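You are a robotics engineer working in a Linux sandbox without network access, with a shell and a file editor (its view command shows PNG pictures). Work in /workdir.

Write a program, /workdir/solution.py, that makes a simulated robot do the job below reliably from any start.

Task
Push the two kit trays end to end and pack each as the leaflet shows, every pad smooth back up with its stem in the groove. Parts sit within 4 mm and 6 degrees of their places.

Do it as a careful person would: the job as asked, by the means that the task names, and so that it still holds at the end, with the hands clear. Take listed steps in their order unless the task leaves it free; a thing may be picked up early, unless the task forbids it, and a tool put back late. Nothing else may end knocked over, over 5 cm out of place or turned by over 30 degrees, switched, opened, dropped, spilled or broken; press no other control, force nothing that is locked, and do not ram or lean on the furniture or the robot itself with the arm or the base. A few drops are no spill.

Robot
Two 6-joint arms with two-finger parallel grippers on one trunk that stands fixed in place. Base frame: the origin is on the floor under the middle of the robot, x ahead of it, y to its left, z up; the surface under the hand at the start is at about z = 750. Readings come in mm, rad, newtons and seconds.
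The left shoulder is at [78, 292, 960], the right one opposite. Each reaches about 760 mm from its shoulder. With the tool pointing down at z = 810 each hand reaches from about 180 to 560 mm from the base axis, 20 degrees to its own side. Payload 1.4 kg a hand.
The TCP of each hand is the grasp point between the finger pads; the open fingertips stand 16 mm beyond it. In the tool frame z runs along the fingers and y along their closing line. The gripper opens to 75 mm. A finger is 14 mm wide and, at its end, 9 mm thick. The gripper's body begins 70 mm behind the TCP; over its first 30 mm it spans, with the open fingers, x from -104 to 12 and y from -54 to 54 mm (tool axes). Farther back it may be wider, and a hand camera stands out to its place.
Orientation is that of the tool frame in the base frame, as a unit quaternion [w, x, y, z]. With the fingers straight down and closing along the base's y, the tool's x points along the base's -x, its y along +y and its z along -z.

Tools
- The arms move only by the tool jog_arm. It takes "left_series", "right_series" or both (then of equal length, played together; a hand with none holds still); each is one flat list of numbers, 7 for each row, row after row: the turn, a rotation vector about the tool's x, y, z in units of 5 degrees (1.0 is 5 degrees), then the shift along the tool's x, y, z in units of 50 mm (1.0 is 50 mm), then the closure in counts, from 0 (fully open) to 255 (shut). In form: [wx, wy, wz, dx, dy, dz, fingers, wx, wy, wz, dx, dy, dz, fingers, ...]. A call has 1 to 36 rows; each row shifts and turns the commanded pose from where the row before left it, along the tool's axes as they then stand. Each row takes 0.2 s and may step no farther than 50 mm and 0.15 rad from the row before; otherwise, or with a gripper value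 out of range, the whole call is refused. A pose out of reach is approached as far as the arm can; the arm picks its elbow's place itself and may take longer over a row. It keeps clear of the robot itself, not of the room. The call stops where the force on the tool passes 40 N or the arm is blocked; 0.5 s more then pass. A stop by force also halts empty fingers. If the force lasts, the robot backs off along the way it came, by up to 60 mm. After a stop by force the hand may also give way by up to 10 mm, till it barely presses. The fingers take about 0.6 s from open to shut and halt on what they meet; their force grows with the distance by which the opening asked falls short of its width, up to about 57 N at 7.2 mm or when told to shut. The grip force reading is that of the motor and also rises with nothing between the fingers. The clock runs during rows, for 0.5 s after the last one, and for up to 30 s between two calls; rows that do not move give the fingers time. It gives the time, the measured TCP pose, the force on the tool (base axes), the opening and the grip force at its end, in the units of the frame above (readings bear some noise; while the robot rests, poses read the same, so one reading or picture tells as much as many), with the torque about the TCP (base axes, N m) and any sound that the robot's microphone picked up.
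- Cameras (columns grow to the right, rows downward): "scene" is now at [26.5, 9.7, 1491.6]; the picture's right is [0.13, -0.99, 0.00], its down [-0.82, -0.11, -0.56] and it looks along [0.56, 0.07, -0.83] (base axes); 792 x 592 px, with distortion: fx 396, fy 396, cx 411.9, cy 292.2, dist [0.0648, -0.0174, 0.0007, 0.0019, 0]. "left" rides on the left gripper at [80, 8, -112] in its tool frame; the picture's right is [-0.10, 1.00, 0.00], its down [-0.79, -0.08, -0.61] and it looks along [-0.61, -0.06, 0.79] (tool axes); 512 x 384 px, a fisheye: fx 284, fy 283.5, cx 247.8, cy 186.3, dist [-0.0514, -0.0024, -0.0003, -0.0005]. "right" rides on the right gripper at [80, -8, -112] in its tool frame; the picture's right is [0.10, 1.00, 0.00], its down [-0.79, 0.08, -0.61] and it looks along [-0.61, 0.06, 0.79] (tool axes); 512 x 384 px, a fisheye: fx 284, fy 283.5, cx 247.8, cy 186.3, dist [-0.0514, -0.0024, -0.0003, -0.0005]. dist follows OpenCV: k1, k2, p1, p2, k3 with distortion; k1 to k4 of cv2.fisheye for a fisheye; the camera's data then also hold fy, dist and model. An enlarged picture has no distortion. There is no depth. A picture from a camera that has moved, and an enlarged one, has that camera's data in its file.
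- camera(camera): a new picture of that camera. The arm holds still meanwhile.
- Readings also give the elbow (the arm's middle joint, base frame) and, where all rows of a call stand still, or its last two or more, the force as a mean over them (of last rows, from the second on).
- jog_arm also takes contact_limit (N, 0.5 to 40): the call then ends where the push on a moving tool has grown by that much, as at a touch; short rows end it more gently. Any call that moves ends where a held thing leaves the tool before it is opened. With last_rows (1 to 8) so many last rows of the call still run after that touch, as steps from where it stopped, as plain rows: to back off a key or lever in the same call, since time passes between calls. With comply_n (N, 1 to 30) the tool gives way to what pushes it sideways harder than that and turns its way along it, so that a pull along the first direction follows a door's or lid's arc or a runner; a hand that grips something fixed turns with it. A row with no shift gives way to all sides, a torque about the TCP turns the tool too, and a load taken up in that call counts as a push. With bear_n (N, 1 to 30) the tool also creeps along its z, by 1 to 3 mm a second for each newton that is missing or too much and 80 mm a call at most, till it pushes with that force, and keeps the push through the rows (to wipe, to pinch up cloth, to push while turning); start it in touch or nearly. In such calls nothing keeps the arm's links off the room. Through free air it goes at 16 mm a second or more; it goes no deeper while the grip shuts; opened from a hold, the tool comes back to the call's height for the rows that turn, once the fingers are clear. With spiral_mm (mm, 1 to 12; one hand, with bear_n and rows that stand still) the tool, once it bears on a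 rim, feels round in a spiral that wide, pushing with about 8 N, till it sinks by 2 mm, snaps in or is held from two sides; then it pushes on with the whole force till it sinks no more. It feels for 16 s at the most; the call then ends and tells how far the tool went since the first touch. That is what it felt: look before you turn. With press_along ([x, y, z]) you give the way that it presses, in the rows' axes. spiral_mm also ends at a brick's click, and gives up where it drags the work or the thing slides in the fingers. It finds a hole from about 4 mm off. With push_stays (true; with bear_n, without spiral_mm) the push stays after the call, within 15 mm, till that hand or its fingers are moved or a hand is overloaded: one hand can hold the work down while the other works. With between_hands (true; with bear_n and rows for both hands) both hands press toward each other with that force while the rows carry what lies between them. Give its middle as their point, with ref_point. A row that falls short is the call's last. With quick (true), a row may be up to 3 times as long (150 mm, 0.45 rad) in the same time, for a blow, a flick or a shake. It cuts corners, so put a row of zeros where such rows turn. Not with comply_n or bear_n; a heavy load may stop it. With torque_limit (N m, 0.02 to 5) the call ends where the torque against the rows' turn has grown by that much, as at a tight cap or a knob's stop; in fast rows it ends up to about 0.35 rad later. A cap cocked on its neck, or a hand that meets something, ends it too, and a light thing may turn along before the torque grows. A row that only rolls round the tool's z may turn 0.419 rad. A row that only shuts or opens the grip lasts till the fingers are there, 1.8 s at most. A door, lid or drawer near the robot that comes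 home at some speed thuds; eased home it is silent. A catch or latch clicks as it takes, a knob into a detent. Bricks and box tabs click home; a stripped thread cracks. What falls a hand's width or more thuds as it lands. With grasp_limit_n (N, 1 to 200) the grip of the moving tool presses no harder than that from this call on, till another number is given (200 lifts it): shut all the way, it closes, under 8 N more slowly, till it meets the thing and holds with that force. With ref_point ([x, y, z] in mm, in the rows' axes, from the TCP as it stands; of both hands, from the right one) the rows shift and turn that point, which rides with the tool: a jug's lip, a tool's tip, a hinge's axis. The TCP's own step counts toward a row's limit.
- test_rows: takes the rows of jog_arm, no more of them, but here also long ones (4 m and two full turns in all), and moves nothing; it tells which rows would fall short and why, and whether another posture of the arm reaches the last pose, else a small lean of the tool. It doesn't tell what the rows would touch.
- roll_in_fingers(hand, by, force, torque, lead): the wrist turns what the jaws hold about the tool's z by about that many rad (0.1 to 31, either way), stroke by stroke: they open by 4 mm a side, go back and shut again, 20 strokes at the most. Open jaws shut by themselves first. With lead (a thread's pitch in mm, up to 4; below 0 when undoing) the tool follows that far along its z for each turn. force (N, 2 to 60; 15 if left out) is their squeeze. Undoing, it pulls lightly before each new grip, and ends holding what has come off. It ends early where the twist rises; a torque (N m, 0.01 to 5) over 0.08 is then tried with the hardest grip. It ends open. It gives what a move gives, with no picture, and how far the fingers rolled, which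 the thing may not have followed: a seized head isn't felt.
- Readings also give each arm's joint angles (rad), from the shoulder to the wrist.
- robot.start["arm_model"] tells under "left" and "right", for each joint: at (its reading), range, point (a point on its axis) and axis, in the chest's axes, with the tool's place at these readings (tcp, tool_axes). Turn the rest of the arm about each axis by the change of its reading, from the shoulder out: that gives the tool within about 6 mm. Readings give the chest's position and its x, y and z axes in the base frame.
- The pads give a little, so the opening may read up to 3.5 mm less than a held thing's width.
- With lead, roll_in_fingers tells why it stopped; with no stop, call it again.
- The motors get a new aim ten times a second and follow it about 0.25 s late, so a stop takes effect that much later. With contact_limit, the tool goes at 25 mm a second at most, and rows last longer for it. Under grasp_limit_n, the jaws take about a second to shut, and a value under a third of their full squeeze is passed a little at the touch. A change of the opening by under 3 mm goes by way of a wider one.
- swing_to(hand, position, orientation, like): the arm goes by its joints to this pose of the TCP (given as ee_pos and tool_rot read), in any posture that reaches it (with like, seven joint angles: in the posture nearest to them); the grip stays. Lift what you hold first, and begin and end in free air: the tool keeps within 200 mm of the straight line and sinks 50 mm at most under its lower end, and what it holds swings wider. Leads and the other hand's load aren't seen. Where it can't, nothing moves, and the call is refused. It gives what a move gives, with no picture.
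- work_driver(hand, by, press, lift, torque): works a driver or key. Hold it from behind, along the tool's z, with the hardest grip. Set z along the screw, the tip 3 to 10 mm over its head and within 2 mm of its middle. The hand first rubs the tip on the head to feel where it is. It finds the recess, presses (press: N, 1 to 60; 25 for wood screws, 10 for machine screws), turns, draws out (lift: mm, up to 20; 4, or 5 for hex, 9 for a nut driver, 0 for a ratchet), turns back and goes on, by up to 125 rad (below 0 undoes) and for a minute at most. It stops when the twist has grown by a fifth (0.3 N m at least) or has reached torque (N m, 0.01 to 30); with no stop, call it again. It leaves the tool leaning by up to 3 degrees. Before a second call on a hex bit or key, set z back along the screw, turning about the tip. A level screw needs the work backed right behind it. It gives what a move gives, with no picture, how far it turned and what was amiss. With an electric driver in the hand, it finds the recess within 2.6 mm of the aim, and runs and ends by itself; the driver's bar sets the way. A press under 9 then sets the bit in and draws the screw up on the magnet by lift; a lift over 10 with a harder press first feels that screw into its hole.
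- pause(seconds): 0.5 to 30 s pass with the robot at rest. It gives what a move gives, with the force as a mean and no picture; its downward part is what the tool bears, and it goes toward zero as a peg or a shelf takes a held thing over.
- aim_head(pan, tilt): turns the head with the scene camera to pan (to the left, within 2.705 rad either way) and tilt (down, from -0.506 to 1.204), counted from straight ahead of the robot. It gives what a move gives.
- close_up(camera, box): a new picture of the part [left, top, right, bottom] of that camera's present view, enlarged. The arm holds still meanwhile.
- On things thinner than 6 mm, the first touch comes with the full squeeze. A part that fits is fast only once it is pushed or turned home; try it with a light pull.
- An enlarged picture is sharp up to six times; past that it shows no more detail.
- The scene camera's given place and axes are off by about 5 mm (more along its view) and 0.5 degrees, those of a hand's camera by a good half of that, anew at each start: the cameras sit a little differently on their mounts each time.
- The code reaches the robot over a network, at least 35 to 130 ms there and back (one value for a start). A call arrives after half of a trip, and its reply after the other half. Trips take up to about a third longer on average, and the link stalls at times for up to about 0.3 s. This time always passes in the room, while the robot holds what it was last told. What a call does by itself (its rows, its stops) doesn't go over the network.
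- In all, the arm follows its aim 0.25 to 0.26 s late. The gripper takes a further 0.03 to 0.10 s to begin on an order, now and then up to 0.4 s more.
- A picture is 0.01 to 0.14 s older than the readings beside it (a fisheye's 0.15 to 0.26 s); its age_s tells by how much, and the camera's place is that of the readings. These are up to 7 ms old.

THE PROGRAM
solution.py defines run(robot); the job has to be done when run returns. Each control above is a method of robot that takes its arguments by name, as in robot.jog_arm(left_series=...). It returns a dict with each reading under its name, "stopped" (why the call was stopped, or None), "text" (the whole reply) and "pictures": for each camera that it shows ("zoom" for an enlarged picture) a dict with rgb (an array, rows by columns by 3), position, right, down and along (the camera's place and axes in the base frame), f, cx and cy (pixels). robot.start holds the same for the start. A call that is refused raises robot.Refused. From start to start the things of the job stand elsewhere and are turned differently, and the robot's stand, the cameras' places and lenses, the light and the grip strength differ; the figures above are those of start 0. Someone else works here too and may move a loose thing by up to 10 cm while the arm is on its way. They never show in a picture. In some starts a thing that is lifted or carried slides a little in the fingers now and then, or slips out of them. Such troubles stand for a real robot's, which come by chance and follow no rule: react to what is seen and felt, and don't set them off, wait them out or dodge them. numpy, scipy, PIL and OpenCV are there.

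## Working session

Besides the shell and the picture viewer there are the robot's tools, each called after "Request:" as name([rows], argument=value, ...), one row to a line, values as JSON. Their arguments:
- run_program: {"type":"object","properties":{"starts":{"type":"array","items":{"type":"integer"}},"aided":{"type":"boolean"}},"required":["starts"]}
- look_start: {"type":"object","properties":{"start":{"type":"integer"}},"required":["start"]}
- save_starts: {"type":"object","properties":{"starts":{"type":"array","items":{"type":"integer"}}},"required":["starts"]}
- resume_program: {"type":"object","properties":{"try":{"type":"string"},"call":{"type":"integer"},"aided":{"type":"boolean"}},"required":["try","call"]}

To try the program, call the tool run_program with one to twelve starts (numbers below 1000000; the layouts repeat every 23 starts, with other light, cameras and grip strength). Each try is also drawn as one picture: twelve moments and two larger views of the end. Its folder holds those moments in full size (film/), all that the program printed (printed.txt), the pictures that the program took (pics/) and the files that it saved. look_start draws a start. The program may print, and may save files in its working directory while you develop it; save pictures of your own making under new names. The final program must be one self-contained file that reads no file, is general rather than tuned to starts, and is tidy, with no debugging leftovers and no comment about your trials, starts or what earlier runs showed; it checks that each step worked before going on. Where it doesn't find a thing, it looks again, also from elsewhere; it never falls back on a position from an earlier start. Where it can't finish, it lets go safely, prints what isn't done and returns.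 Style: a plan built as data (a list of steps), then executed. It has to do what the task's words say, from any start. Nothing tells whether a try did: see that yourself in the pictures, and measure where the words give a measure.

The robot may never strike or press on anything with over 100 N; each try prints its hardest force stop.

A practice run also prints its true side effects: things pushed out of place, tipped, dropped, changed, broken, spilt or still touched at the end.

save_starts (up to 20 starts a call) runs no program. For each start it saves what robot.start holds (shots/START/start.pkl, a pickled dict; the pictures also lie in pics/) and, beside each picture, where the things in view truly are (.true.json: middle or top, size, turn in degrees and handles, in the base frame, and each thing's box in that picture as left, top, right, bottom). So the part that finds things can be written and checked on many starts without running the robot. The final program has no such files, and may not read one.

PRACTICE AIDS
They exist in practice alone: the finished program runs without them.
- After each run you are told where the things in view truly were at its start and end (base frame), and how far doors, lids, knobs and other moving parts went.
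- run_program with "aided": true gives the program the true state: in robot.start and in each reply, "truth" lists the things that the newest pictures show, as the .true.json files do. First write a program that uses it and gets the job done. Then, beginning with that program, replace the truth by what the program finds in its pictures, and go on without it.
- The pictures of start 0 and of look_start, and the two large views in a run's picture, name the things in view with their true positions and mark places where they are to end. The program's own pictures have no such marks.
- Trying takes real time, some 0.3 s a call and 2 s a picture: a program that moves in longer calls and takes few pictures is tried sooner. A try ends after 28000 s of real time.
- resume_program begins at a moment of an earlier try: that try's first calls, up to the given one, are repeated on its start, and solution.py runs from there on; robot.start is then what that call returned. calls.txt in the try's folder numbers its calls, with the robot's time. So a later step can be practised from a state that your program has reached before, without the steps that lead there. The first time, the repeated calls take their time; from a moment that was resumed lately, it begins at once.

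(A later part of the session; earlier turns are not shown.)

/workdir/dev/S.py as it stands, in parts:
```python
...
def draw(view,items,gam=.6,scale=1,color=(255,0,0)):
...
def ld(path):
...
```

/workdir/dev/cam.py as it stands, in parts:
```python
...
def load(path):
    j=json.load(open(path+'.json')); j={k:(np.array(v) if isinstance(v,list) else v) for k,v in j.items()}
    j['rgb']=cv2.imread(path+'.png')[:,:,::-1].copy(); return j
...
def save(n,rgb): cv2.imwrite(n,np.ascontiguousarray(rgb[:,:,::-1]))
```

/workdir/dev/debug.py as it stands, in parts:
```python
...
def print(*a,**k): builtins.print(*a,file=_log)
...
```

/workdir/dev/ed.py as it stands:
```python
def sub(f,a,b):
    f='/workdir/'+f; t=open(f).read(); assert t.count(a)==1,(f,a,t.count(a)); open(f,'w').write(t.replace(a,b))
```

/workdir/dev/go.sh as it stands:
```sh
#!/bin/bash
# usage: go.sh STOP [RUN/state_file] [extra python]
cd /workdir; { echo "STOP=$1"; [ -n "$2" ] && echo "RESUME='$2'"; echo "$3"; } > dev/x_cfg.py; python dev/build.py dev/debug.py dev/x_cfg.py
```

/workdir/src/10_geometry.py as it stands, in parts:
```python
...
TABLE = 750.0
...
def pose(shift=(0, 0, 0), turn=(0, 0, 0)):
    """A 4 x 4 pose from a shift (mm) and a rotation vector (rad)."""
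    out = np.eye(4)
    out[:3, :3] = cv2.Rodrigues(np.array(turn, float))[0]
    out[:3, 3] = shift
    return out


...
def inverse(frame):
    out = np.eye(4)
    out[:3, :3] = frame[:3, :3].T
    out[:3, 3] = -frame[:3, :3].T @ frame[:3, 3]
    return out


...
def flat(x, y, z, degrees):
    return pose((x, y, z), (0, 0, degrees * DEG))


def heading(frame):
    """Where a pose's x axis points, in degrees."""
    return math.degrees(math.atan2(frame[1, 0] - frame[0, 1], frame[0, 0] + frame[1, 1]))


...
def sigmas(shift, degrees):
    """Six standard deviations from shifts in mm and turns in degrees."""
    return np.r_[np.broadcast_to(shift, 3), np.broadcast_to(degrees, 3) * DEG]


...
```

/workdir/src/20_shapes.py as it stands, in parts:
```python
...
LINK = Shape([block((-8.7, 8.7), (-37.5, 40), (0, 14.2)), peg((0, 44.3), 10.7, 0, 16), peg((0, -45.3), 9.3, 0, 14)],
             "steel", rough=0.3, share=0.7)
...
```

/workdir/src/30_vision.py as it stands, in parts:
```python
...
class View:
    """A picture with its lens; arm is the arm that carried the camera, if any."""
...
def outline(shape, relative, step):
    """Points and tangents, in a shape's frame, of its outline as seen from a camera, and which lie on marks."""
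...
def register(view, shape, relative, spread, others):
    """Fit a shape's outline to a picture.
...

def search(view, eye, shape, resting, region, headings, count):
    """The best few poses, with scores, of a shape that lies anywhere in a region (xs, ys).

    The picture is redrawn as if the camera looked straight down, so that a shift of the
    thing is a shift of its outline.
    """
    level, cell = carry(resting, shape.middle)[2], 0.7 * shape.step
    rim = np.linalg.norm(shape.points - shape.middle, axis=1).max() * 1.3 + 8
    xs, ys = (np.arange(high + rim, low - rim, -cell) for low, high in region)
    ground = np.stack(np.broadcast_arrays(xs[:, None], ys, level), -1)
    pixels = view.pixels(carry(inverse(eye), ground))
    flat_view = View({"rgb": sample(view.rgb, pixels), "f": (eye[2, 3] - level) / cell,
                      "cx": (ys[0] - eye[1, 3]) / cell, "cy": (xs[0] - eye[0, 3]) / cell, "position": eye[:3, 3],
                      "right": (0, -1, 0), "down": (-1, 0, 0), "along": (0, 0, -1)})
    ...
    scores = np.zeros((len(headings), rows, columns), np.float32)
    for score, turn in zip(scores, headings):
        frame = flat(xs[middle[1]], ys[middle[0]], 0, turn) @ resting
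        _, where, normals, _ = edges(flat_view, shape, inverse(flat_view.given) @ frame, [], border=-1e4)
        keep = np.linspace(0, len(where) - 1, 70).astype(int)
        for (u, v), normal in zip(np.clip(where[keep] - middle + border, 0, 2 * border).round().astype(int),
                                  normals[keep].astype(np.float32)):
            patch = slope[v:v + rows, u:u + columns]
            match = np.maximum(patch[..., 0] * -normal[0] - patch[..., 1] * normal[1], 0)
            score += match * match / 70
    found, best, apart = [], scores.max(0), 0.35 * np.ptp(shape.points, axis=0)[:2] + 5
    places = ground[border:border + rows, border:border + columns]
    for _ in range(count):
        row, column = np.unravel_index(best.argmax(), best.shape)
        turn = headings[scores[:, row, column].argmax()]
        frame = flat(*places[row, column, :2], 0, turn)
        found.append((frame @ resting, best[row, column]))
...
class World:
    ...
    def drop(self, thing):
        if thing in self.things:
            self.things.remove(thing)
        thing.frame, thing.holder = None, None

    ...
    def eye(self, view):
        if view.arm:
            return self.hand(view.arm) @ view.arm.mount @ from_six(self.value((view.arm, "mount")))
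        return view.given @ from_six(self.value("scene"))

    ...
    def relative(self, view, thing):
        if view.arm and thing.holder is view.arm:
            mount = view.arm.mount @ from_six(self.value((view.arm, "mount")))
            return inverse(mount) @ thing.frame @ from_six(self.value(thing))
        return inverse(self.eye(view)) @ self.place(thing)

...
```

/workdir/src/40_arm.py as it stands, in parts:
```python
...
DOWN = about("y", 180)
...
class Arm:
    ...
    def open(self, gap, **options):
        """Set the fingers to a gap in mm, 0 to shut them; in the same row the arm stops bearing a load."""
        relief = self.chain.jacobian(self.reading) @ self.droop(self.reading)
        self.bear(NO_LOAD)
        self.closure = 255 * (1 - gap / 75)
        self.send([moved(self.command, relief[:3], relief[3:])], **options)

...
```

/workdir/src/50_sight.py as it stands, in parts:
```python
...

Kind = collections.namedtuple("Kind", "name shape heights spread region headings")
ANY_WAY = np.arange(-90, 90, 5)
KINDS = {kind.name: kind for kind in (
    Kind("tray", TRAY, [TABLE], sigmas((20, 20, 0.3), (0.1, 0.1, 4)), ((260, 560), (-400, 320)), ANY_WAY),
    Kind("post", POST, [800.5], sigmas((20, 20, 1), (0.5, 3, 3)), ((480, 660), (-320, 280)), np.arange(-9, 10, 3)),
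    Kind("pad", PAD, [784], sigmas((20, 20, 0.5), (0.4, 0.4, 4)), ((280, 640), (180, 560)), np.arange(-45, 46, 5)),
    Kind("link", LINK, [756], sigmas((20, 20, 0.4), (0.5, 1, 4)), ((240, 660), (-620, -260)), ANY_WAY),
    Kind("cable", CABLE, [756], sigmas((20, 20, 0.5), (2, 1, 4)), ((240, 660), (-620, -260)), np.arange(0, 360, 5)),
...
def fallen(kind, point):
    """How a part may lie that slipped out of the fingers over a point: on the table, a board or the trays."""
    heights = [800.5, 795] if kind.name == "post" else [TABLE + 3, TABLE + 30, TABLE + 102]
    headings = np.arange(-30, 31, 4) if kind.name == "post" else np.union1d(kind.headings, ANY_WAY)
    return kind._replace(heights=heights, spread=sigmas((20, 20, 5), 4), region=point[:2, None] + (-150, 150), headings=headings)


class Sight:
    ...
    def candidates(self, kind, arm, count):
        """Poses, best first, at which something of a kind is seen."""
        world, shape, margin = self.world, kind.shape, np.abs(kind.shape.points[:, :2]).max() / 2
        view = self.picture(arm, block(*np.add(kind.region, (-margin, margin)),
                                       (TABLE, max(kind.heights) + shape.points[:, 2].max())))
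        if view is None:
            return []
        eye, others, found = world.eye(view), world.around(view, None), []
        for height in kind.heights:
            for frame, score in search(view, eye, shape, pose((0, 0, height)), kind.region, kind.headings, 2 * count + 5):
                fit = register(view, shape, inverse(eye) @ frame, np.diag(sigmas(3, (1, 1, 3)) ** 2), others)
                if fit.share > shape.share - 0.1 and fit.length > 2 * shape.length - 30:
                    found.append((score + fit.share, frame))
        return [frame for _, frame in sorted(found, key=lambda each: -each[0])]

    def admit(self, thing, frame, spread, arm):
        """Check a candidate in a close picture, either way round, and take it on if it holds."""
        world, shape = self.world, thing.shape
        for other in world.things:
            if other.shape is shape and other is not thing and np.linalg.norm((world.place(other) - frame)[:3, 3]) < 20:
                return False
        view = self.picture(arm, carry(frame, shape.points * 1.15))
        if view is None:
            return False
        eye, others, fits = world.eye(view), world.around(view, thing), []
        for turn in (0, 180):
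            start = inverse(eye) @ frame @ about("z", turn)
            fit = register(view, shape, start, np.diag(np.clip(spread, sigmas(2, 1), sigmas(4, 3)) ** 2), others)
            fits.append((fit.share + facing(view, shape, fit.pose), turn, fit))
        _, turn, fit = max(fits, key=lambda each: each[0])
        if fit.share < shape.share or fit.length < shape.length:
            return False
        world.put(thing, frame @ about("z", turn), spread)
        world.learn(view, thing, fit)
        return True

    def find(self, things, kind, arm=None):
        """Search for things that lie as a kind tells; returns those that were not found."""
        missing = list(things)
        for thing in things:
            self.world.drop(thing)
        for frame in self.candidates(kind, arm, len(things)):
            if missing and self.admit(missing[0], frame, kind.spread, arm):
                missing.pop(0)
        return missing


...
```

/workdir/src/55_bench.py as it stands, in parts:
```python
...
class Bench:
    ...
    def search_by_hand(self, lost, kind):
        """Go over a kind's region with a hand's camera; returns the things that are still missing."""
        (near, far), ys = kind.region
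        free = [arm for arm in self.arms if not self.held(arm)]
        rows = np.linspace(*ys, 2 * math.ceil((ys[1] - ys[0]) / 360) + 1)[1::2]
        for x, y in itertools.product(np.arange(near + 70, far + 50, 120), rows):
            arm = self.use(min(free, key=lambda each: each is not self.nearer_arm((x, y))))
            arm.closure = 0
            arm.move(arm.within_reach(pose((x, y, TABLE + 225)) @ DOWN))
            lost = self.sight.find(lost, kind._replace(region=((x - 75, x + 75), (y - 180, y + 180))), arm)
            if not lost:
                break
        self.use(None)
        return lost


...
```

```bash
cd /workdir; grep -v "settle\|  v[0-9]* [slr] \|belief" runs/071_start22/log.txt | cut -c1-130 | head -75
```

```text
[430.0, -80.0, 890.0, 0.0, 0.0, 0.0]
VISION missed 1 link head
VISION missed 1 link head
VISION missed 1 link hand
VISION missed 1 link hand
  v9 admit link 1 False [551.7, -6.3, 753.0, 0.0, 0.0, 0.0]
  v10 admit link 1 False [546.1, 62.3, 780.0, 0.0, 0.0, -5.0]
  v11 admit link 1 False [543.3, -20.3, 780.0, 0.0, 0.0, 0.0]
VISION missed 1 link hand
VISION missed 1 link hand
VISION missed 1 link hand
VISION missed 1 link hand
VISION missed 1 link hand
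Traceback (most recent call last):
  File "solution.py", line 1961, in run
    try: _run2(robot)
         ~~~~~^^^^^^^
  File "solution.py", line 2088, in _run2
    say(six(b.place(p))); recover(b); say(six(b.place(p)))
                          ~~~~~~~^^^
  File "solution.py", line 1776, in recover
    bench.locate(*loose)
    ~~~~~~~~~~~~^^^^^^^^
  File "solution.py", line 1111, in locate
    raise Trouble(f"{lost[0].name} was not found")
<run_path>.Trouble: link 1 was not found

CRASH Trouble('link 1 was not found')
```

```bash
cd /workdir; ls runs/071_start22/pics | grep -v json | head -8 | tr '\n' ' '; sed -n '1,117p' src/30_vision.py | grep -n "def \|steel" 
```

```text
254_zoom.png 255_zoom.png 256_zoom.png 257_zoom.png 258_scene.png 259_zoom.png 260_scene.png 262_right.png 7:    def __init__(self, picture, arm=None):
16:    def pixels(self, points):
33:    def shows(self, pixels, border=4):
39:    def tone(self, name):
45:                                "steel": lambda: -(green + 1.5 * colour - 5 * np.clip(blue - green, -8, 8) + 40),
50:    def slope(self, name, blur):
60:def sample(image, pixels):
65:def crossing(planes, eye, rays, margin):
74:def outline(shape, relative, step):
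101:def edges(view, shape, relative, others, margin=2.0, border=4):
```

```bash
cd /workdir; sed -n '/    def tone/,/def nearest_edge/p' src/30_vision.py; f=$(ls runs/071_start22/pics/*zoom*.png runs/071_start22/pics/*zoom*.jpg 2>/dev/null | sed -n 4p); echo $f; cp $f v/b.${f##*.}
```

```text
    def tone(self, name):
        """A grey picture in which things of that colour stand out bright."""
        if name not in self.tones:
            red, green, blue = cv2.split(cv2.GaussianBlur(self.rgb.astype(np.float32), (0, 0), 0.6))
            colour = np.maximum(np.maximum(green - red, red - blue), 0)
            self.tones[name] = {"dark": lambda: -(green + 1.5 * colour),
                                "steel": lambda: -(green + 1.5 * colour - 5 * np.clip(blue - green, -8, 8) + 40),
                                "pulp": lambda: red + np.maximum(red - blue, 0),
                                "grey": lambda: green - np.minimum(1.5 * colour, green)}[name]()
        return self.tones[name]

    def slope(self, name, blur):
        """The tone's gradient, scaled so that any clear edge has about length 1."""
        if (name, blur) not in self.slopes:
            tone = cv2.GaussianBlur(self.tone(name), (0, 0), blur)
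            slope = np.dstack([cv2.Sobel(tone, -1, 1, 0), cv2.Sobel(tone, -1, 0, 1)]) * blur / 8
            floor = 0.04 * (np.abs(tone) + 30)
            self.slopes[name, blur] = slope / (np.linalg.norm(slope, axis=2) + floor)[..., None]
        return self.slopes[name, blur]


def sample(image, pixels):
    pixels = pixels.astype(np.float32)
    return cv2.remap(image, pixels[..., 0], pixels[..., 1], cv2.INTER_LINEAR, borderMode=cv2.BORDER_REPLICATE)


def crossing(planes, eye, rays, margin):
    """How far along each ray it enters a convex solid; infinite where it misses."""
    towards = rays @ planes[:, :3].T
    towards[np.abs(towards) < 1e-9] = 1e-9
    depth = (margin - planes[:, :3] @ eye - planes[:, 3]) / towards
    enter = np.where(towards < 0, depth, 0).max(1)
    return np.where(enter < np.where(towards > 0, depth, np.inf).min(1), enter, np.inf)


def outline(shape, relative, step):
    """Points and tangents, in a shape's frame, of its outline as seen from a camera, and which lie on marks."""
    eye = inverse(relative)[:3, 3]
    points, tangents, marked = [], [], []
    for index, solid in enumerate(shape.solids[:shape.drawn]):
        seen = carry(relative, solid)
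        axis = seen.mean(0) / np.linalg.norm(seen.mean(0))
        across = np.cross((0, 1, 0), axis)
        plane = seen @ np.array([across, np.cross(axis, across)]).T / np.maximum(seen @ axis, 1)[:, None]
        corners = solid[cv2.convexHull((plane * 1000).astype(np.float32), returnPoints=False)[:, 0]]
        sides = np.roll(corners, -1, 0) - corners
        ends = np.r_[0, np.cumsum(np.linalg.norm(sides, axis=1))]
        along = np.arange(step / 2, ends[-1], step)
        side = np.searchsorted(ends, along) - 1
        tangent = sides[side] / np.diff(ends)[side, None]
        point = corners[side] + tangent * (along - ends[side])[:, None]
        free, mark = np.ones(len(point), bool), index >= shape.plain
        for other, planes in enumerate(shape.planes):
            if other != index:
                depth = crossing(planes, eye, point - eye, 0.4)
                free &= (1 - depth) * np.linalg.norm(eye) < 2 if mark else np.isinf(depth)
        points.append(point[free])
        tangents.append(-tangent[free] if mark else tangent[free])
        marked.append(np.full(free.sum(), mark))
    return np.vstack(points), np.vstack(tangents), np.concatenate(marked)


def edges(view, shape, relative, others, margin=2.0, border=4):
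    """The unhidden outline: its points, pixels, outward normals and the pixels' Jacobians."""
    points, tangents, marked = outline(shape, relative, shape.step)
    seen = carry(relative, points)
    free = view.shows(view.pixels(seen), border) & (seen[:, 2] > 10)
    for other, place in others:
        back = inverse(place)
        rays = seen @ back[:3, :3].T
        depth = np.where(~marked & (other.tone == shape.tone != "pulp"), 1e9, 1)
        for planes in other.blockers:
            free &= crossing(planes, back[:3, 3], rays, margin if other.tone != "pulp" else 0) > depth
    points, tangents, seen = points[free], tangents[free], seen[free]
    pixels = view.pixels(seen)
    slope = np.stack([view.pixels(seen + axis * 0.01) - pixels for axis in relative[:3, :3].T], 2) / 0.01
    along = np.einsum("nij,nj->ni", slope, tangents)
    normals = along[:, ::-1] * (1, -1) / (np.linalg.norm(along, axis=1, keepdims=True) + 1e-9)
    return points, pixels, normals, np.concatenate([slope, np.cross(points[:, None], slope)], 2)


def nearest_edge(tone, pixels, normals, reach):
runs/071_start22/pics/257_zoom.png
```

View /workdir/v/b.png

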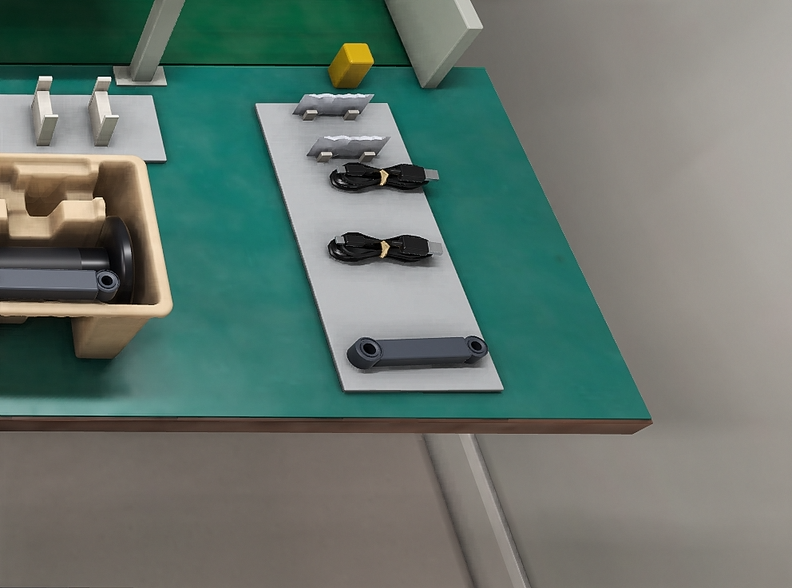

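```bash
cd /workdir/dev; cat S.py | cut -c1-220 | head -30; ls ../runs/071_start22/pics | grep -v json | sed -n 5,14p | tr '\n' ' '; cat ../runs/071_start22/pics/258_scene.json | cut -c1-300 | tr -d '\n ' | cut -c1-400
```

```text
import sys,glob,pickle,json,time,os
sys.path.insert(0,'/workdir/dev')
for _f in sorted(glob.glob('/workdir/src/*.py')): exec(compile(open(_f).read(),_f,'exec'))
from cam import load,tile,save
np.set_printoptions(precision=2,suppress=True,linewidth=170)
class Stub:
    def __init__(s,start,side,pic):
        s.side=side; s.chain=Chain(start,side); s.read(start); s.load=0
        s.mount=inverse(s.chain.forward(s.angles))@View(pic).given
    def read(s,r): s.angles=np.array(r[s.side+'_joint angles'])[Chain.JOINTS]
    def weight(s,a): return s.chain.weight(a,0)
def draw(view,items,gam=.6,scale=1,color=(255,0,0)):
    im=(255*(view.rgb/255.)**gam).astype('u1')
    if scale!=1: im=cv2.resize(im,None,fx=scale,fy=scale,interpolation=cv2.INTER_CUBIC)
    im=np.ascontiguousarray(im)
    for k,(shape,rel) in enumerate(items):
        if carry(rel,shape.middle)[2]<20: continue
        px=edges(view,shape,rel,[o for j,o in enumerate(items) if j!=k])[1]
        for p in px: cv2.circle(im,tuple((((p+.5)*scale-.5)*16).astype(int)),14,color,-1,cv2.LINE_AA,4)
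    return im
def drawworld(w,view,**k): return draw(view,[(t.shape,w.relative(view,t)) for t in w.things],**k)
def ortho(v,rel,o,ex,ey,ur,vr,S=6,gam=.6,grid=5):
    U,V=np.meshgrid(np.arange(ur[0],ur[1],1/S),np.arange(vr[1],vr[0],-1/S)); P=np.array(o)+U[...,None]*np.array(ex)+V[...,None]*np.array(ey)
    uv=v.pixels(carry(rel,P)).astype('f4'); im=(255*(cv2.remap(v.rgb,uv[...,0],uv[...,1],cv2.INTER_CUBIC)/255.)**gam).astype('u1')
    if grid:
      for u in range(int(ur[0]//grid*grid),int(ur[1]),grid):
        for w in range(int(vr[0]//grid*grid),int(vr[1]),grid): cv2.circle(im,(int((u-ur[0])*S),int((vr[1]-w)*S)),1,(255,0,0) if u==0 or w==0 else (255,255,0) if u%25==0 or w%25==0 else (0,255,255),-1)
    return im
def ld(path):
    G=globals()
258_scene.png 259_zoom.png 260_scene.png 262_right.png 263_scene.png 265_right.png 266_scene.png 268_right.png 269_zoom.png 270_zoom.png {"position":[25.8,-0.0,1490.0],"right":[-0.0009,-1.0,0.0],"down":[-0.8402,0.0007,-0.5423],"along":[0.5423,-0.0005,-0.8402],"f":300.8,"cx":411.9,"cy":292.2,"fy":300.8,"dist":[0.0648,-0.0174,0.0007,0.0019,0],"model":"radial","age_s":0.03}
```

```bash
cd /workdir/dev; sed -n '/def load/,/^def /p' cam.py | head -8 | cut -c1-200; cat > t_fall.py <<'E'
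from S import *
b=ld('063_start22/state_5_180.pkl'); w=b.world; p=b.things['link'][0]; w.drop(p)
def pic(f):
    d=json.load(open(f+'.json')); d['rgb']=cv2.imread(f+'.png')[:,:,::-1].copy(); return d
v=View(pic('/workdir/runs/071_start22/pics/259_zoom')); eye=w.eye(v); others=[(o.shape,w.relative(v,o)) for o in w.things if not o.holder]
k=fallen(KINDS['link'],np.array([430.,-80,890])); items=[]
for h in k.heights:
    for f,s in search(v,eye,LINK,pose((0,0,h)),k.region,k.headings,7):
        fit=register(v,LINK,inverse(eye)@f,np.diag(sigmas(3,(1,1,3))**2),others); print(h,np.round(f[:2,3]),round(heading(f)),'%.2f %.2f %d'%(s,fit.share,fit.length))
f=flat(377-6,-148-2,852,-1); fit=register(v,LINK,inverse(eye)@f,np.diag(sigmas(4,(1,1,3))**2),others); print(fit.share,fit.length,(eye@fit.pose)[:3,3])
cv2.imwrite('/workdir/v/a.png',draw(v,[(LINK,fit.pose)])[:,:,::-1])
E
python t_fall.py | tail -9
```

```text
def load(path):
    j=json.load(open(path+'.json')); j={k:(np.array(v) if isinstance(v,list) else v) for k,v in j.items()}
    j['rgb']=cv2.imread(path+'.png')[:,:,::-1].copy(); return j
def axes(p):
780.0 [472. -67.] 55 0.31 0.00 0
852.0 [421.  10.] -90 0.49 0.48 256
852.0 [419. -32.] -90 0.45 0.42 178
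852.0 [ 376. -112.] 0 0.45 0.24 172
852.0 [ 376. -159.] 0 0.37 0.06 160
852.0 [404.  66.] -5 0.36 0.32 278
852.0 [421. -56.] 55 0.35 0.36 258
852.0 [376. -63.] 0 0.34 0.33 176
0.4015151515151515 264.0 [ 375.54 -146.24  853.12]
```

View /workdir/v/a.png

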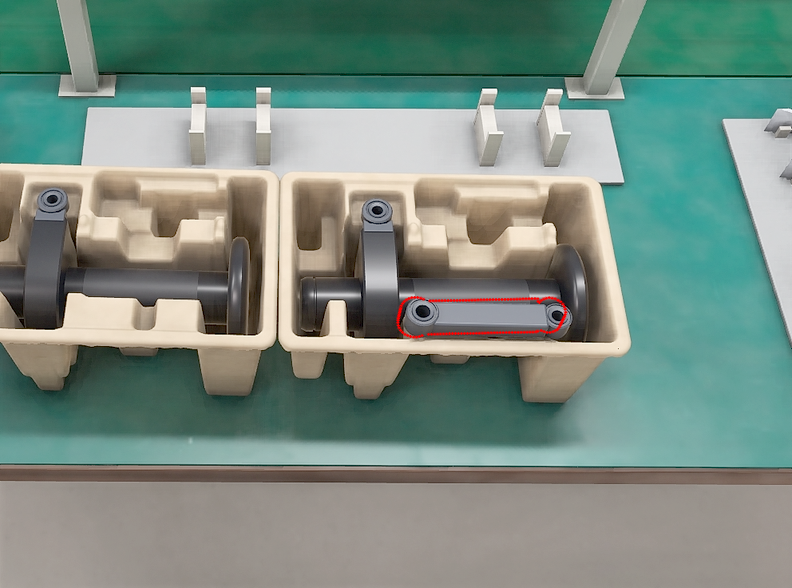

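```bash
cd /workdir; python - <<'E'
from PIL import Image
ims=[Image.open(f'/workdir/runs/071_start22/pics/{n}.png') for n in ('262_right','265_right','268_right')]
W=sum(i.width for i in ims); o=Image.new('RGB',(W,ims[0].height)); x=0
for i in ims: o.paste(i,(x,0)); x+=i.width
o.save('/workdir/v/a.png')
E
grep -n "v8[89] " runs/063_start22/log.txt | cut -c1-100; cp runs/063_start22/v088.jpg v/b.jpg
```

```text
230:  v88 l link 1: True 1.00 L252 d=[-6.9, -2.6, 1.9, -1.0, 0.8, 0.2]
231:  v89 l link 1: True 0.99 L240 d=[-0.7, 0.1, 1.2, 0.1, -0.3, 0.1]
```

View /workdir/v/a.png

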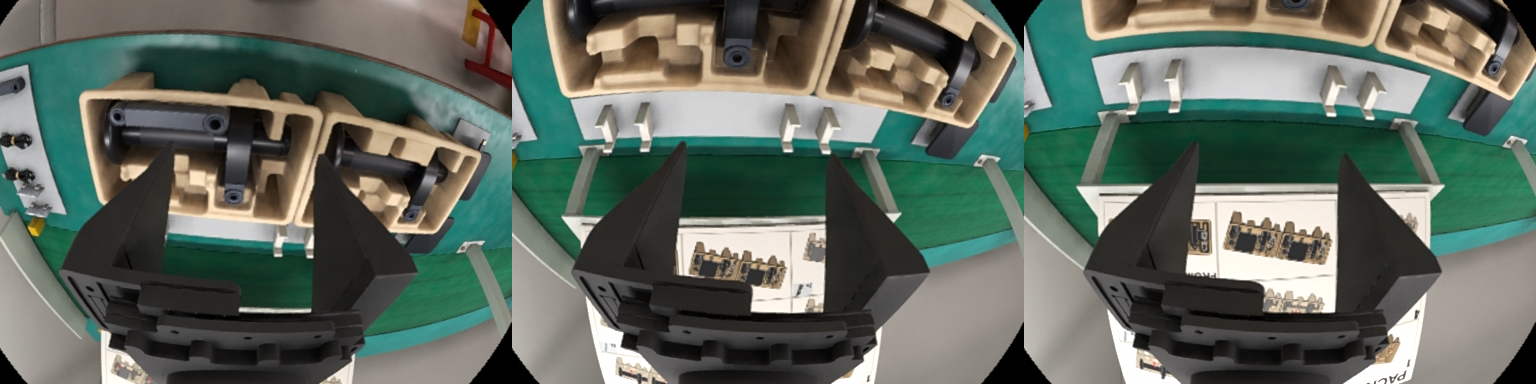

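```bash
cd /workdir/dev; python - <<'E'
from ed import sub
S='src/50_sight.py'
sub('src/30_vision.py','def search(view, eye, shape, resting, region, headings, count):','def search(view, eye, shape, resting, region, headings, count, any_ground):')
sub('src/30_vision.py','''    thing is a shift of its outline.
''','''    thing is a shift of its outline. With any_ground, edges count whichever side is darker.
''')
sub('src/30_vision.py','match = np.maximum(patch[..., 0] * -normal[0] - patch[..., 1] * normal[1], 0)','match = np.maximum(patch[..., 0] * -normal[0] - patch[..., 1] * normal[1], -1 if any_ground else 0)')
sub(S,'"name shape heights spread region headings")','"name shape heights spread region headings any_ground", defaults=(False,))')
sub(S,'''    return kind._replace(heights=heights, spread=sigmas((20, 20, 5), 4), region=point[:2, None] + (-150, 150), headings=headings)
''','''    shape = copy.copy(kind.shape)
    shape.tone = "dark" if shape.tone == "steel" else shape.tone
    return Kind(kind.name, shape, heights, sigmas((20, 20, 5), 4), point[:2, None] + (-150, 150), headings, True)
''')
sub(S,'''            for frame, score in search(view, eye, shape, pose((0, 0, height)), kind.region, kind.headings, 2 * count + 5):
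''','''            for frame, score in search(view, eye, shape, pose((0, 0, height)), kind.region, kind.headings,
                                       2 * count + 5, kind.any_ground):
''')
sub(S,'def admit(self, thing, frame, spread, arm):','def admit(self, thing, frame, kind, arm):')
sub(S,'''        world, shape = self.world, thing.shape
        for other in world.things:
            if other.shape is shape and''','''        world, shape, spread = self.world, kind.shape, kind.spread
        for other in world.things:
            if other.shape is thing.shape and''')
sub(S,'frame, kind.spread, arm):','frame, kind, arm):')
sub('src/55_bench.py','pose((x, y, TABLE + 225)) @ DOWN','pose((min(x - 40, 470), y, TABLE + 215)) @ DOWN')
E
sed -i 's/search(v,eye,LINK,pose((0,0,h)),k.region,k.headings,7)/search(v,eye,k.shape,pose((0,0,h)),k.region,k.headings,7,True)/; s/register(v,LINK,/register(v,k.shape,/g' t_fall.py; python t_fall.py | awk '$NF>80'
```

```text
753.0 [472.   9.] -90 0.47 0.27 142
780.0 [458.  11.] -90 0.49 0.22 162
852.0 [422. -12.] -90 0.59 0.49 192
852.0 [421.  10.] -90 0.58 0.54 178
852.0 [419. -32.] -90 0.52 0.33 122
852.0 [379. -10.] 85 0.46 0.13 234
852.0 [ 400. -148.] 0 0.46 0.60 104
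0 0 [ 371. -150.  852.]
```

```bash
cd /workdir/dev; python - <<'E'
from ed import sub
S='src/50_sight.py'
sub('src/30_vision.py','headings, count, any_ground):','headings, count):')
sub('src/30_vision.py',' With any_ground, edges count whichever side is darker.','')
sub('src/30_vision.py','-1 if any_ground else 0)','0)')
sub(S,'"name shape heights spread region headings any_ground", defaults=(False,))','"name shape heights spread region headings")')
sub(S,'''    shape = copy.copy(kind.shape)
    shape.tone = "dark" if shape.tone == "steel" else shape.tone
    return Kind(kind.name, shape, heights, sigmas((20, 20, 5), 4), point[:2, None] + (-150, 150), headings, True)
''','''    return Kind(kind.name, kind.shape, heights, sigmas((20, 20, 5), 4), point[:2, None] + (-150, 150), headings)
''')
sub(S,'''kind.region, kind.headings,
                                       2 * count + 5, kind.any_ground):''','''kind.region, kind.headings, 2 * count + 5):''')
E
python mock.py 1 7 13 2>&1 | tail -8 | cut -c1-200; cd ..; dev/go.sh 99 "" "RETRY=True"
```

```text
1 calls 233 rows 1796 p p p p post:l23/38 post:r23/38 link:r8/20 link:r16/12 pad:l28/30 pad:l24/35 pouch:r22/10 pouch:r17/15 skip skip cable:r18/30 cable:l29/20 cable:r53/20 skip skip
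7 calls 252 rows 1870 p p p p p post:l20/30 post:r20/30 link:r18/-0 link:r27/12 link:r14/12 pad:l21/12 pad:l15/30 pouch:r31/-0 pouch:r14/15 skip skip cable:r29/20 cable:l29/20 cable:r31/20 skip skip
13 calls 260 rows 1966 p p p p p p post:l23/38 post:r31/38 link:r13/8 link:l13/24 link:r33/12 pad:l73/30 pad:l22/50 pouch:r11/20 pouch:r16/20 skip skip cable:r24/35 cable:l29/20 cable:r26/20 skip skip
2084 lines
```

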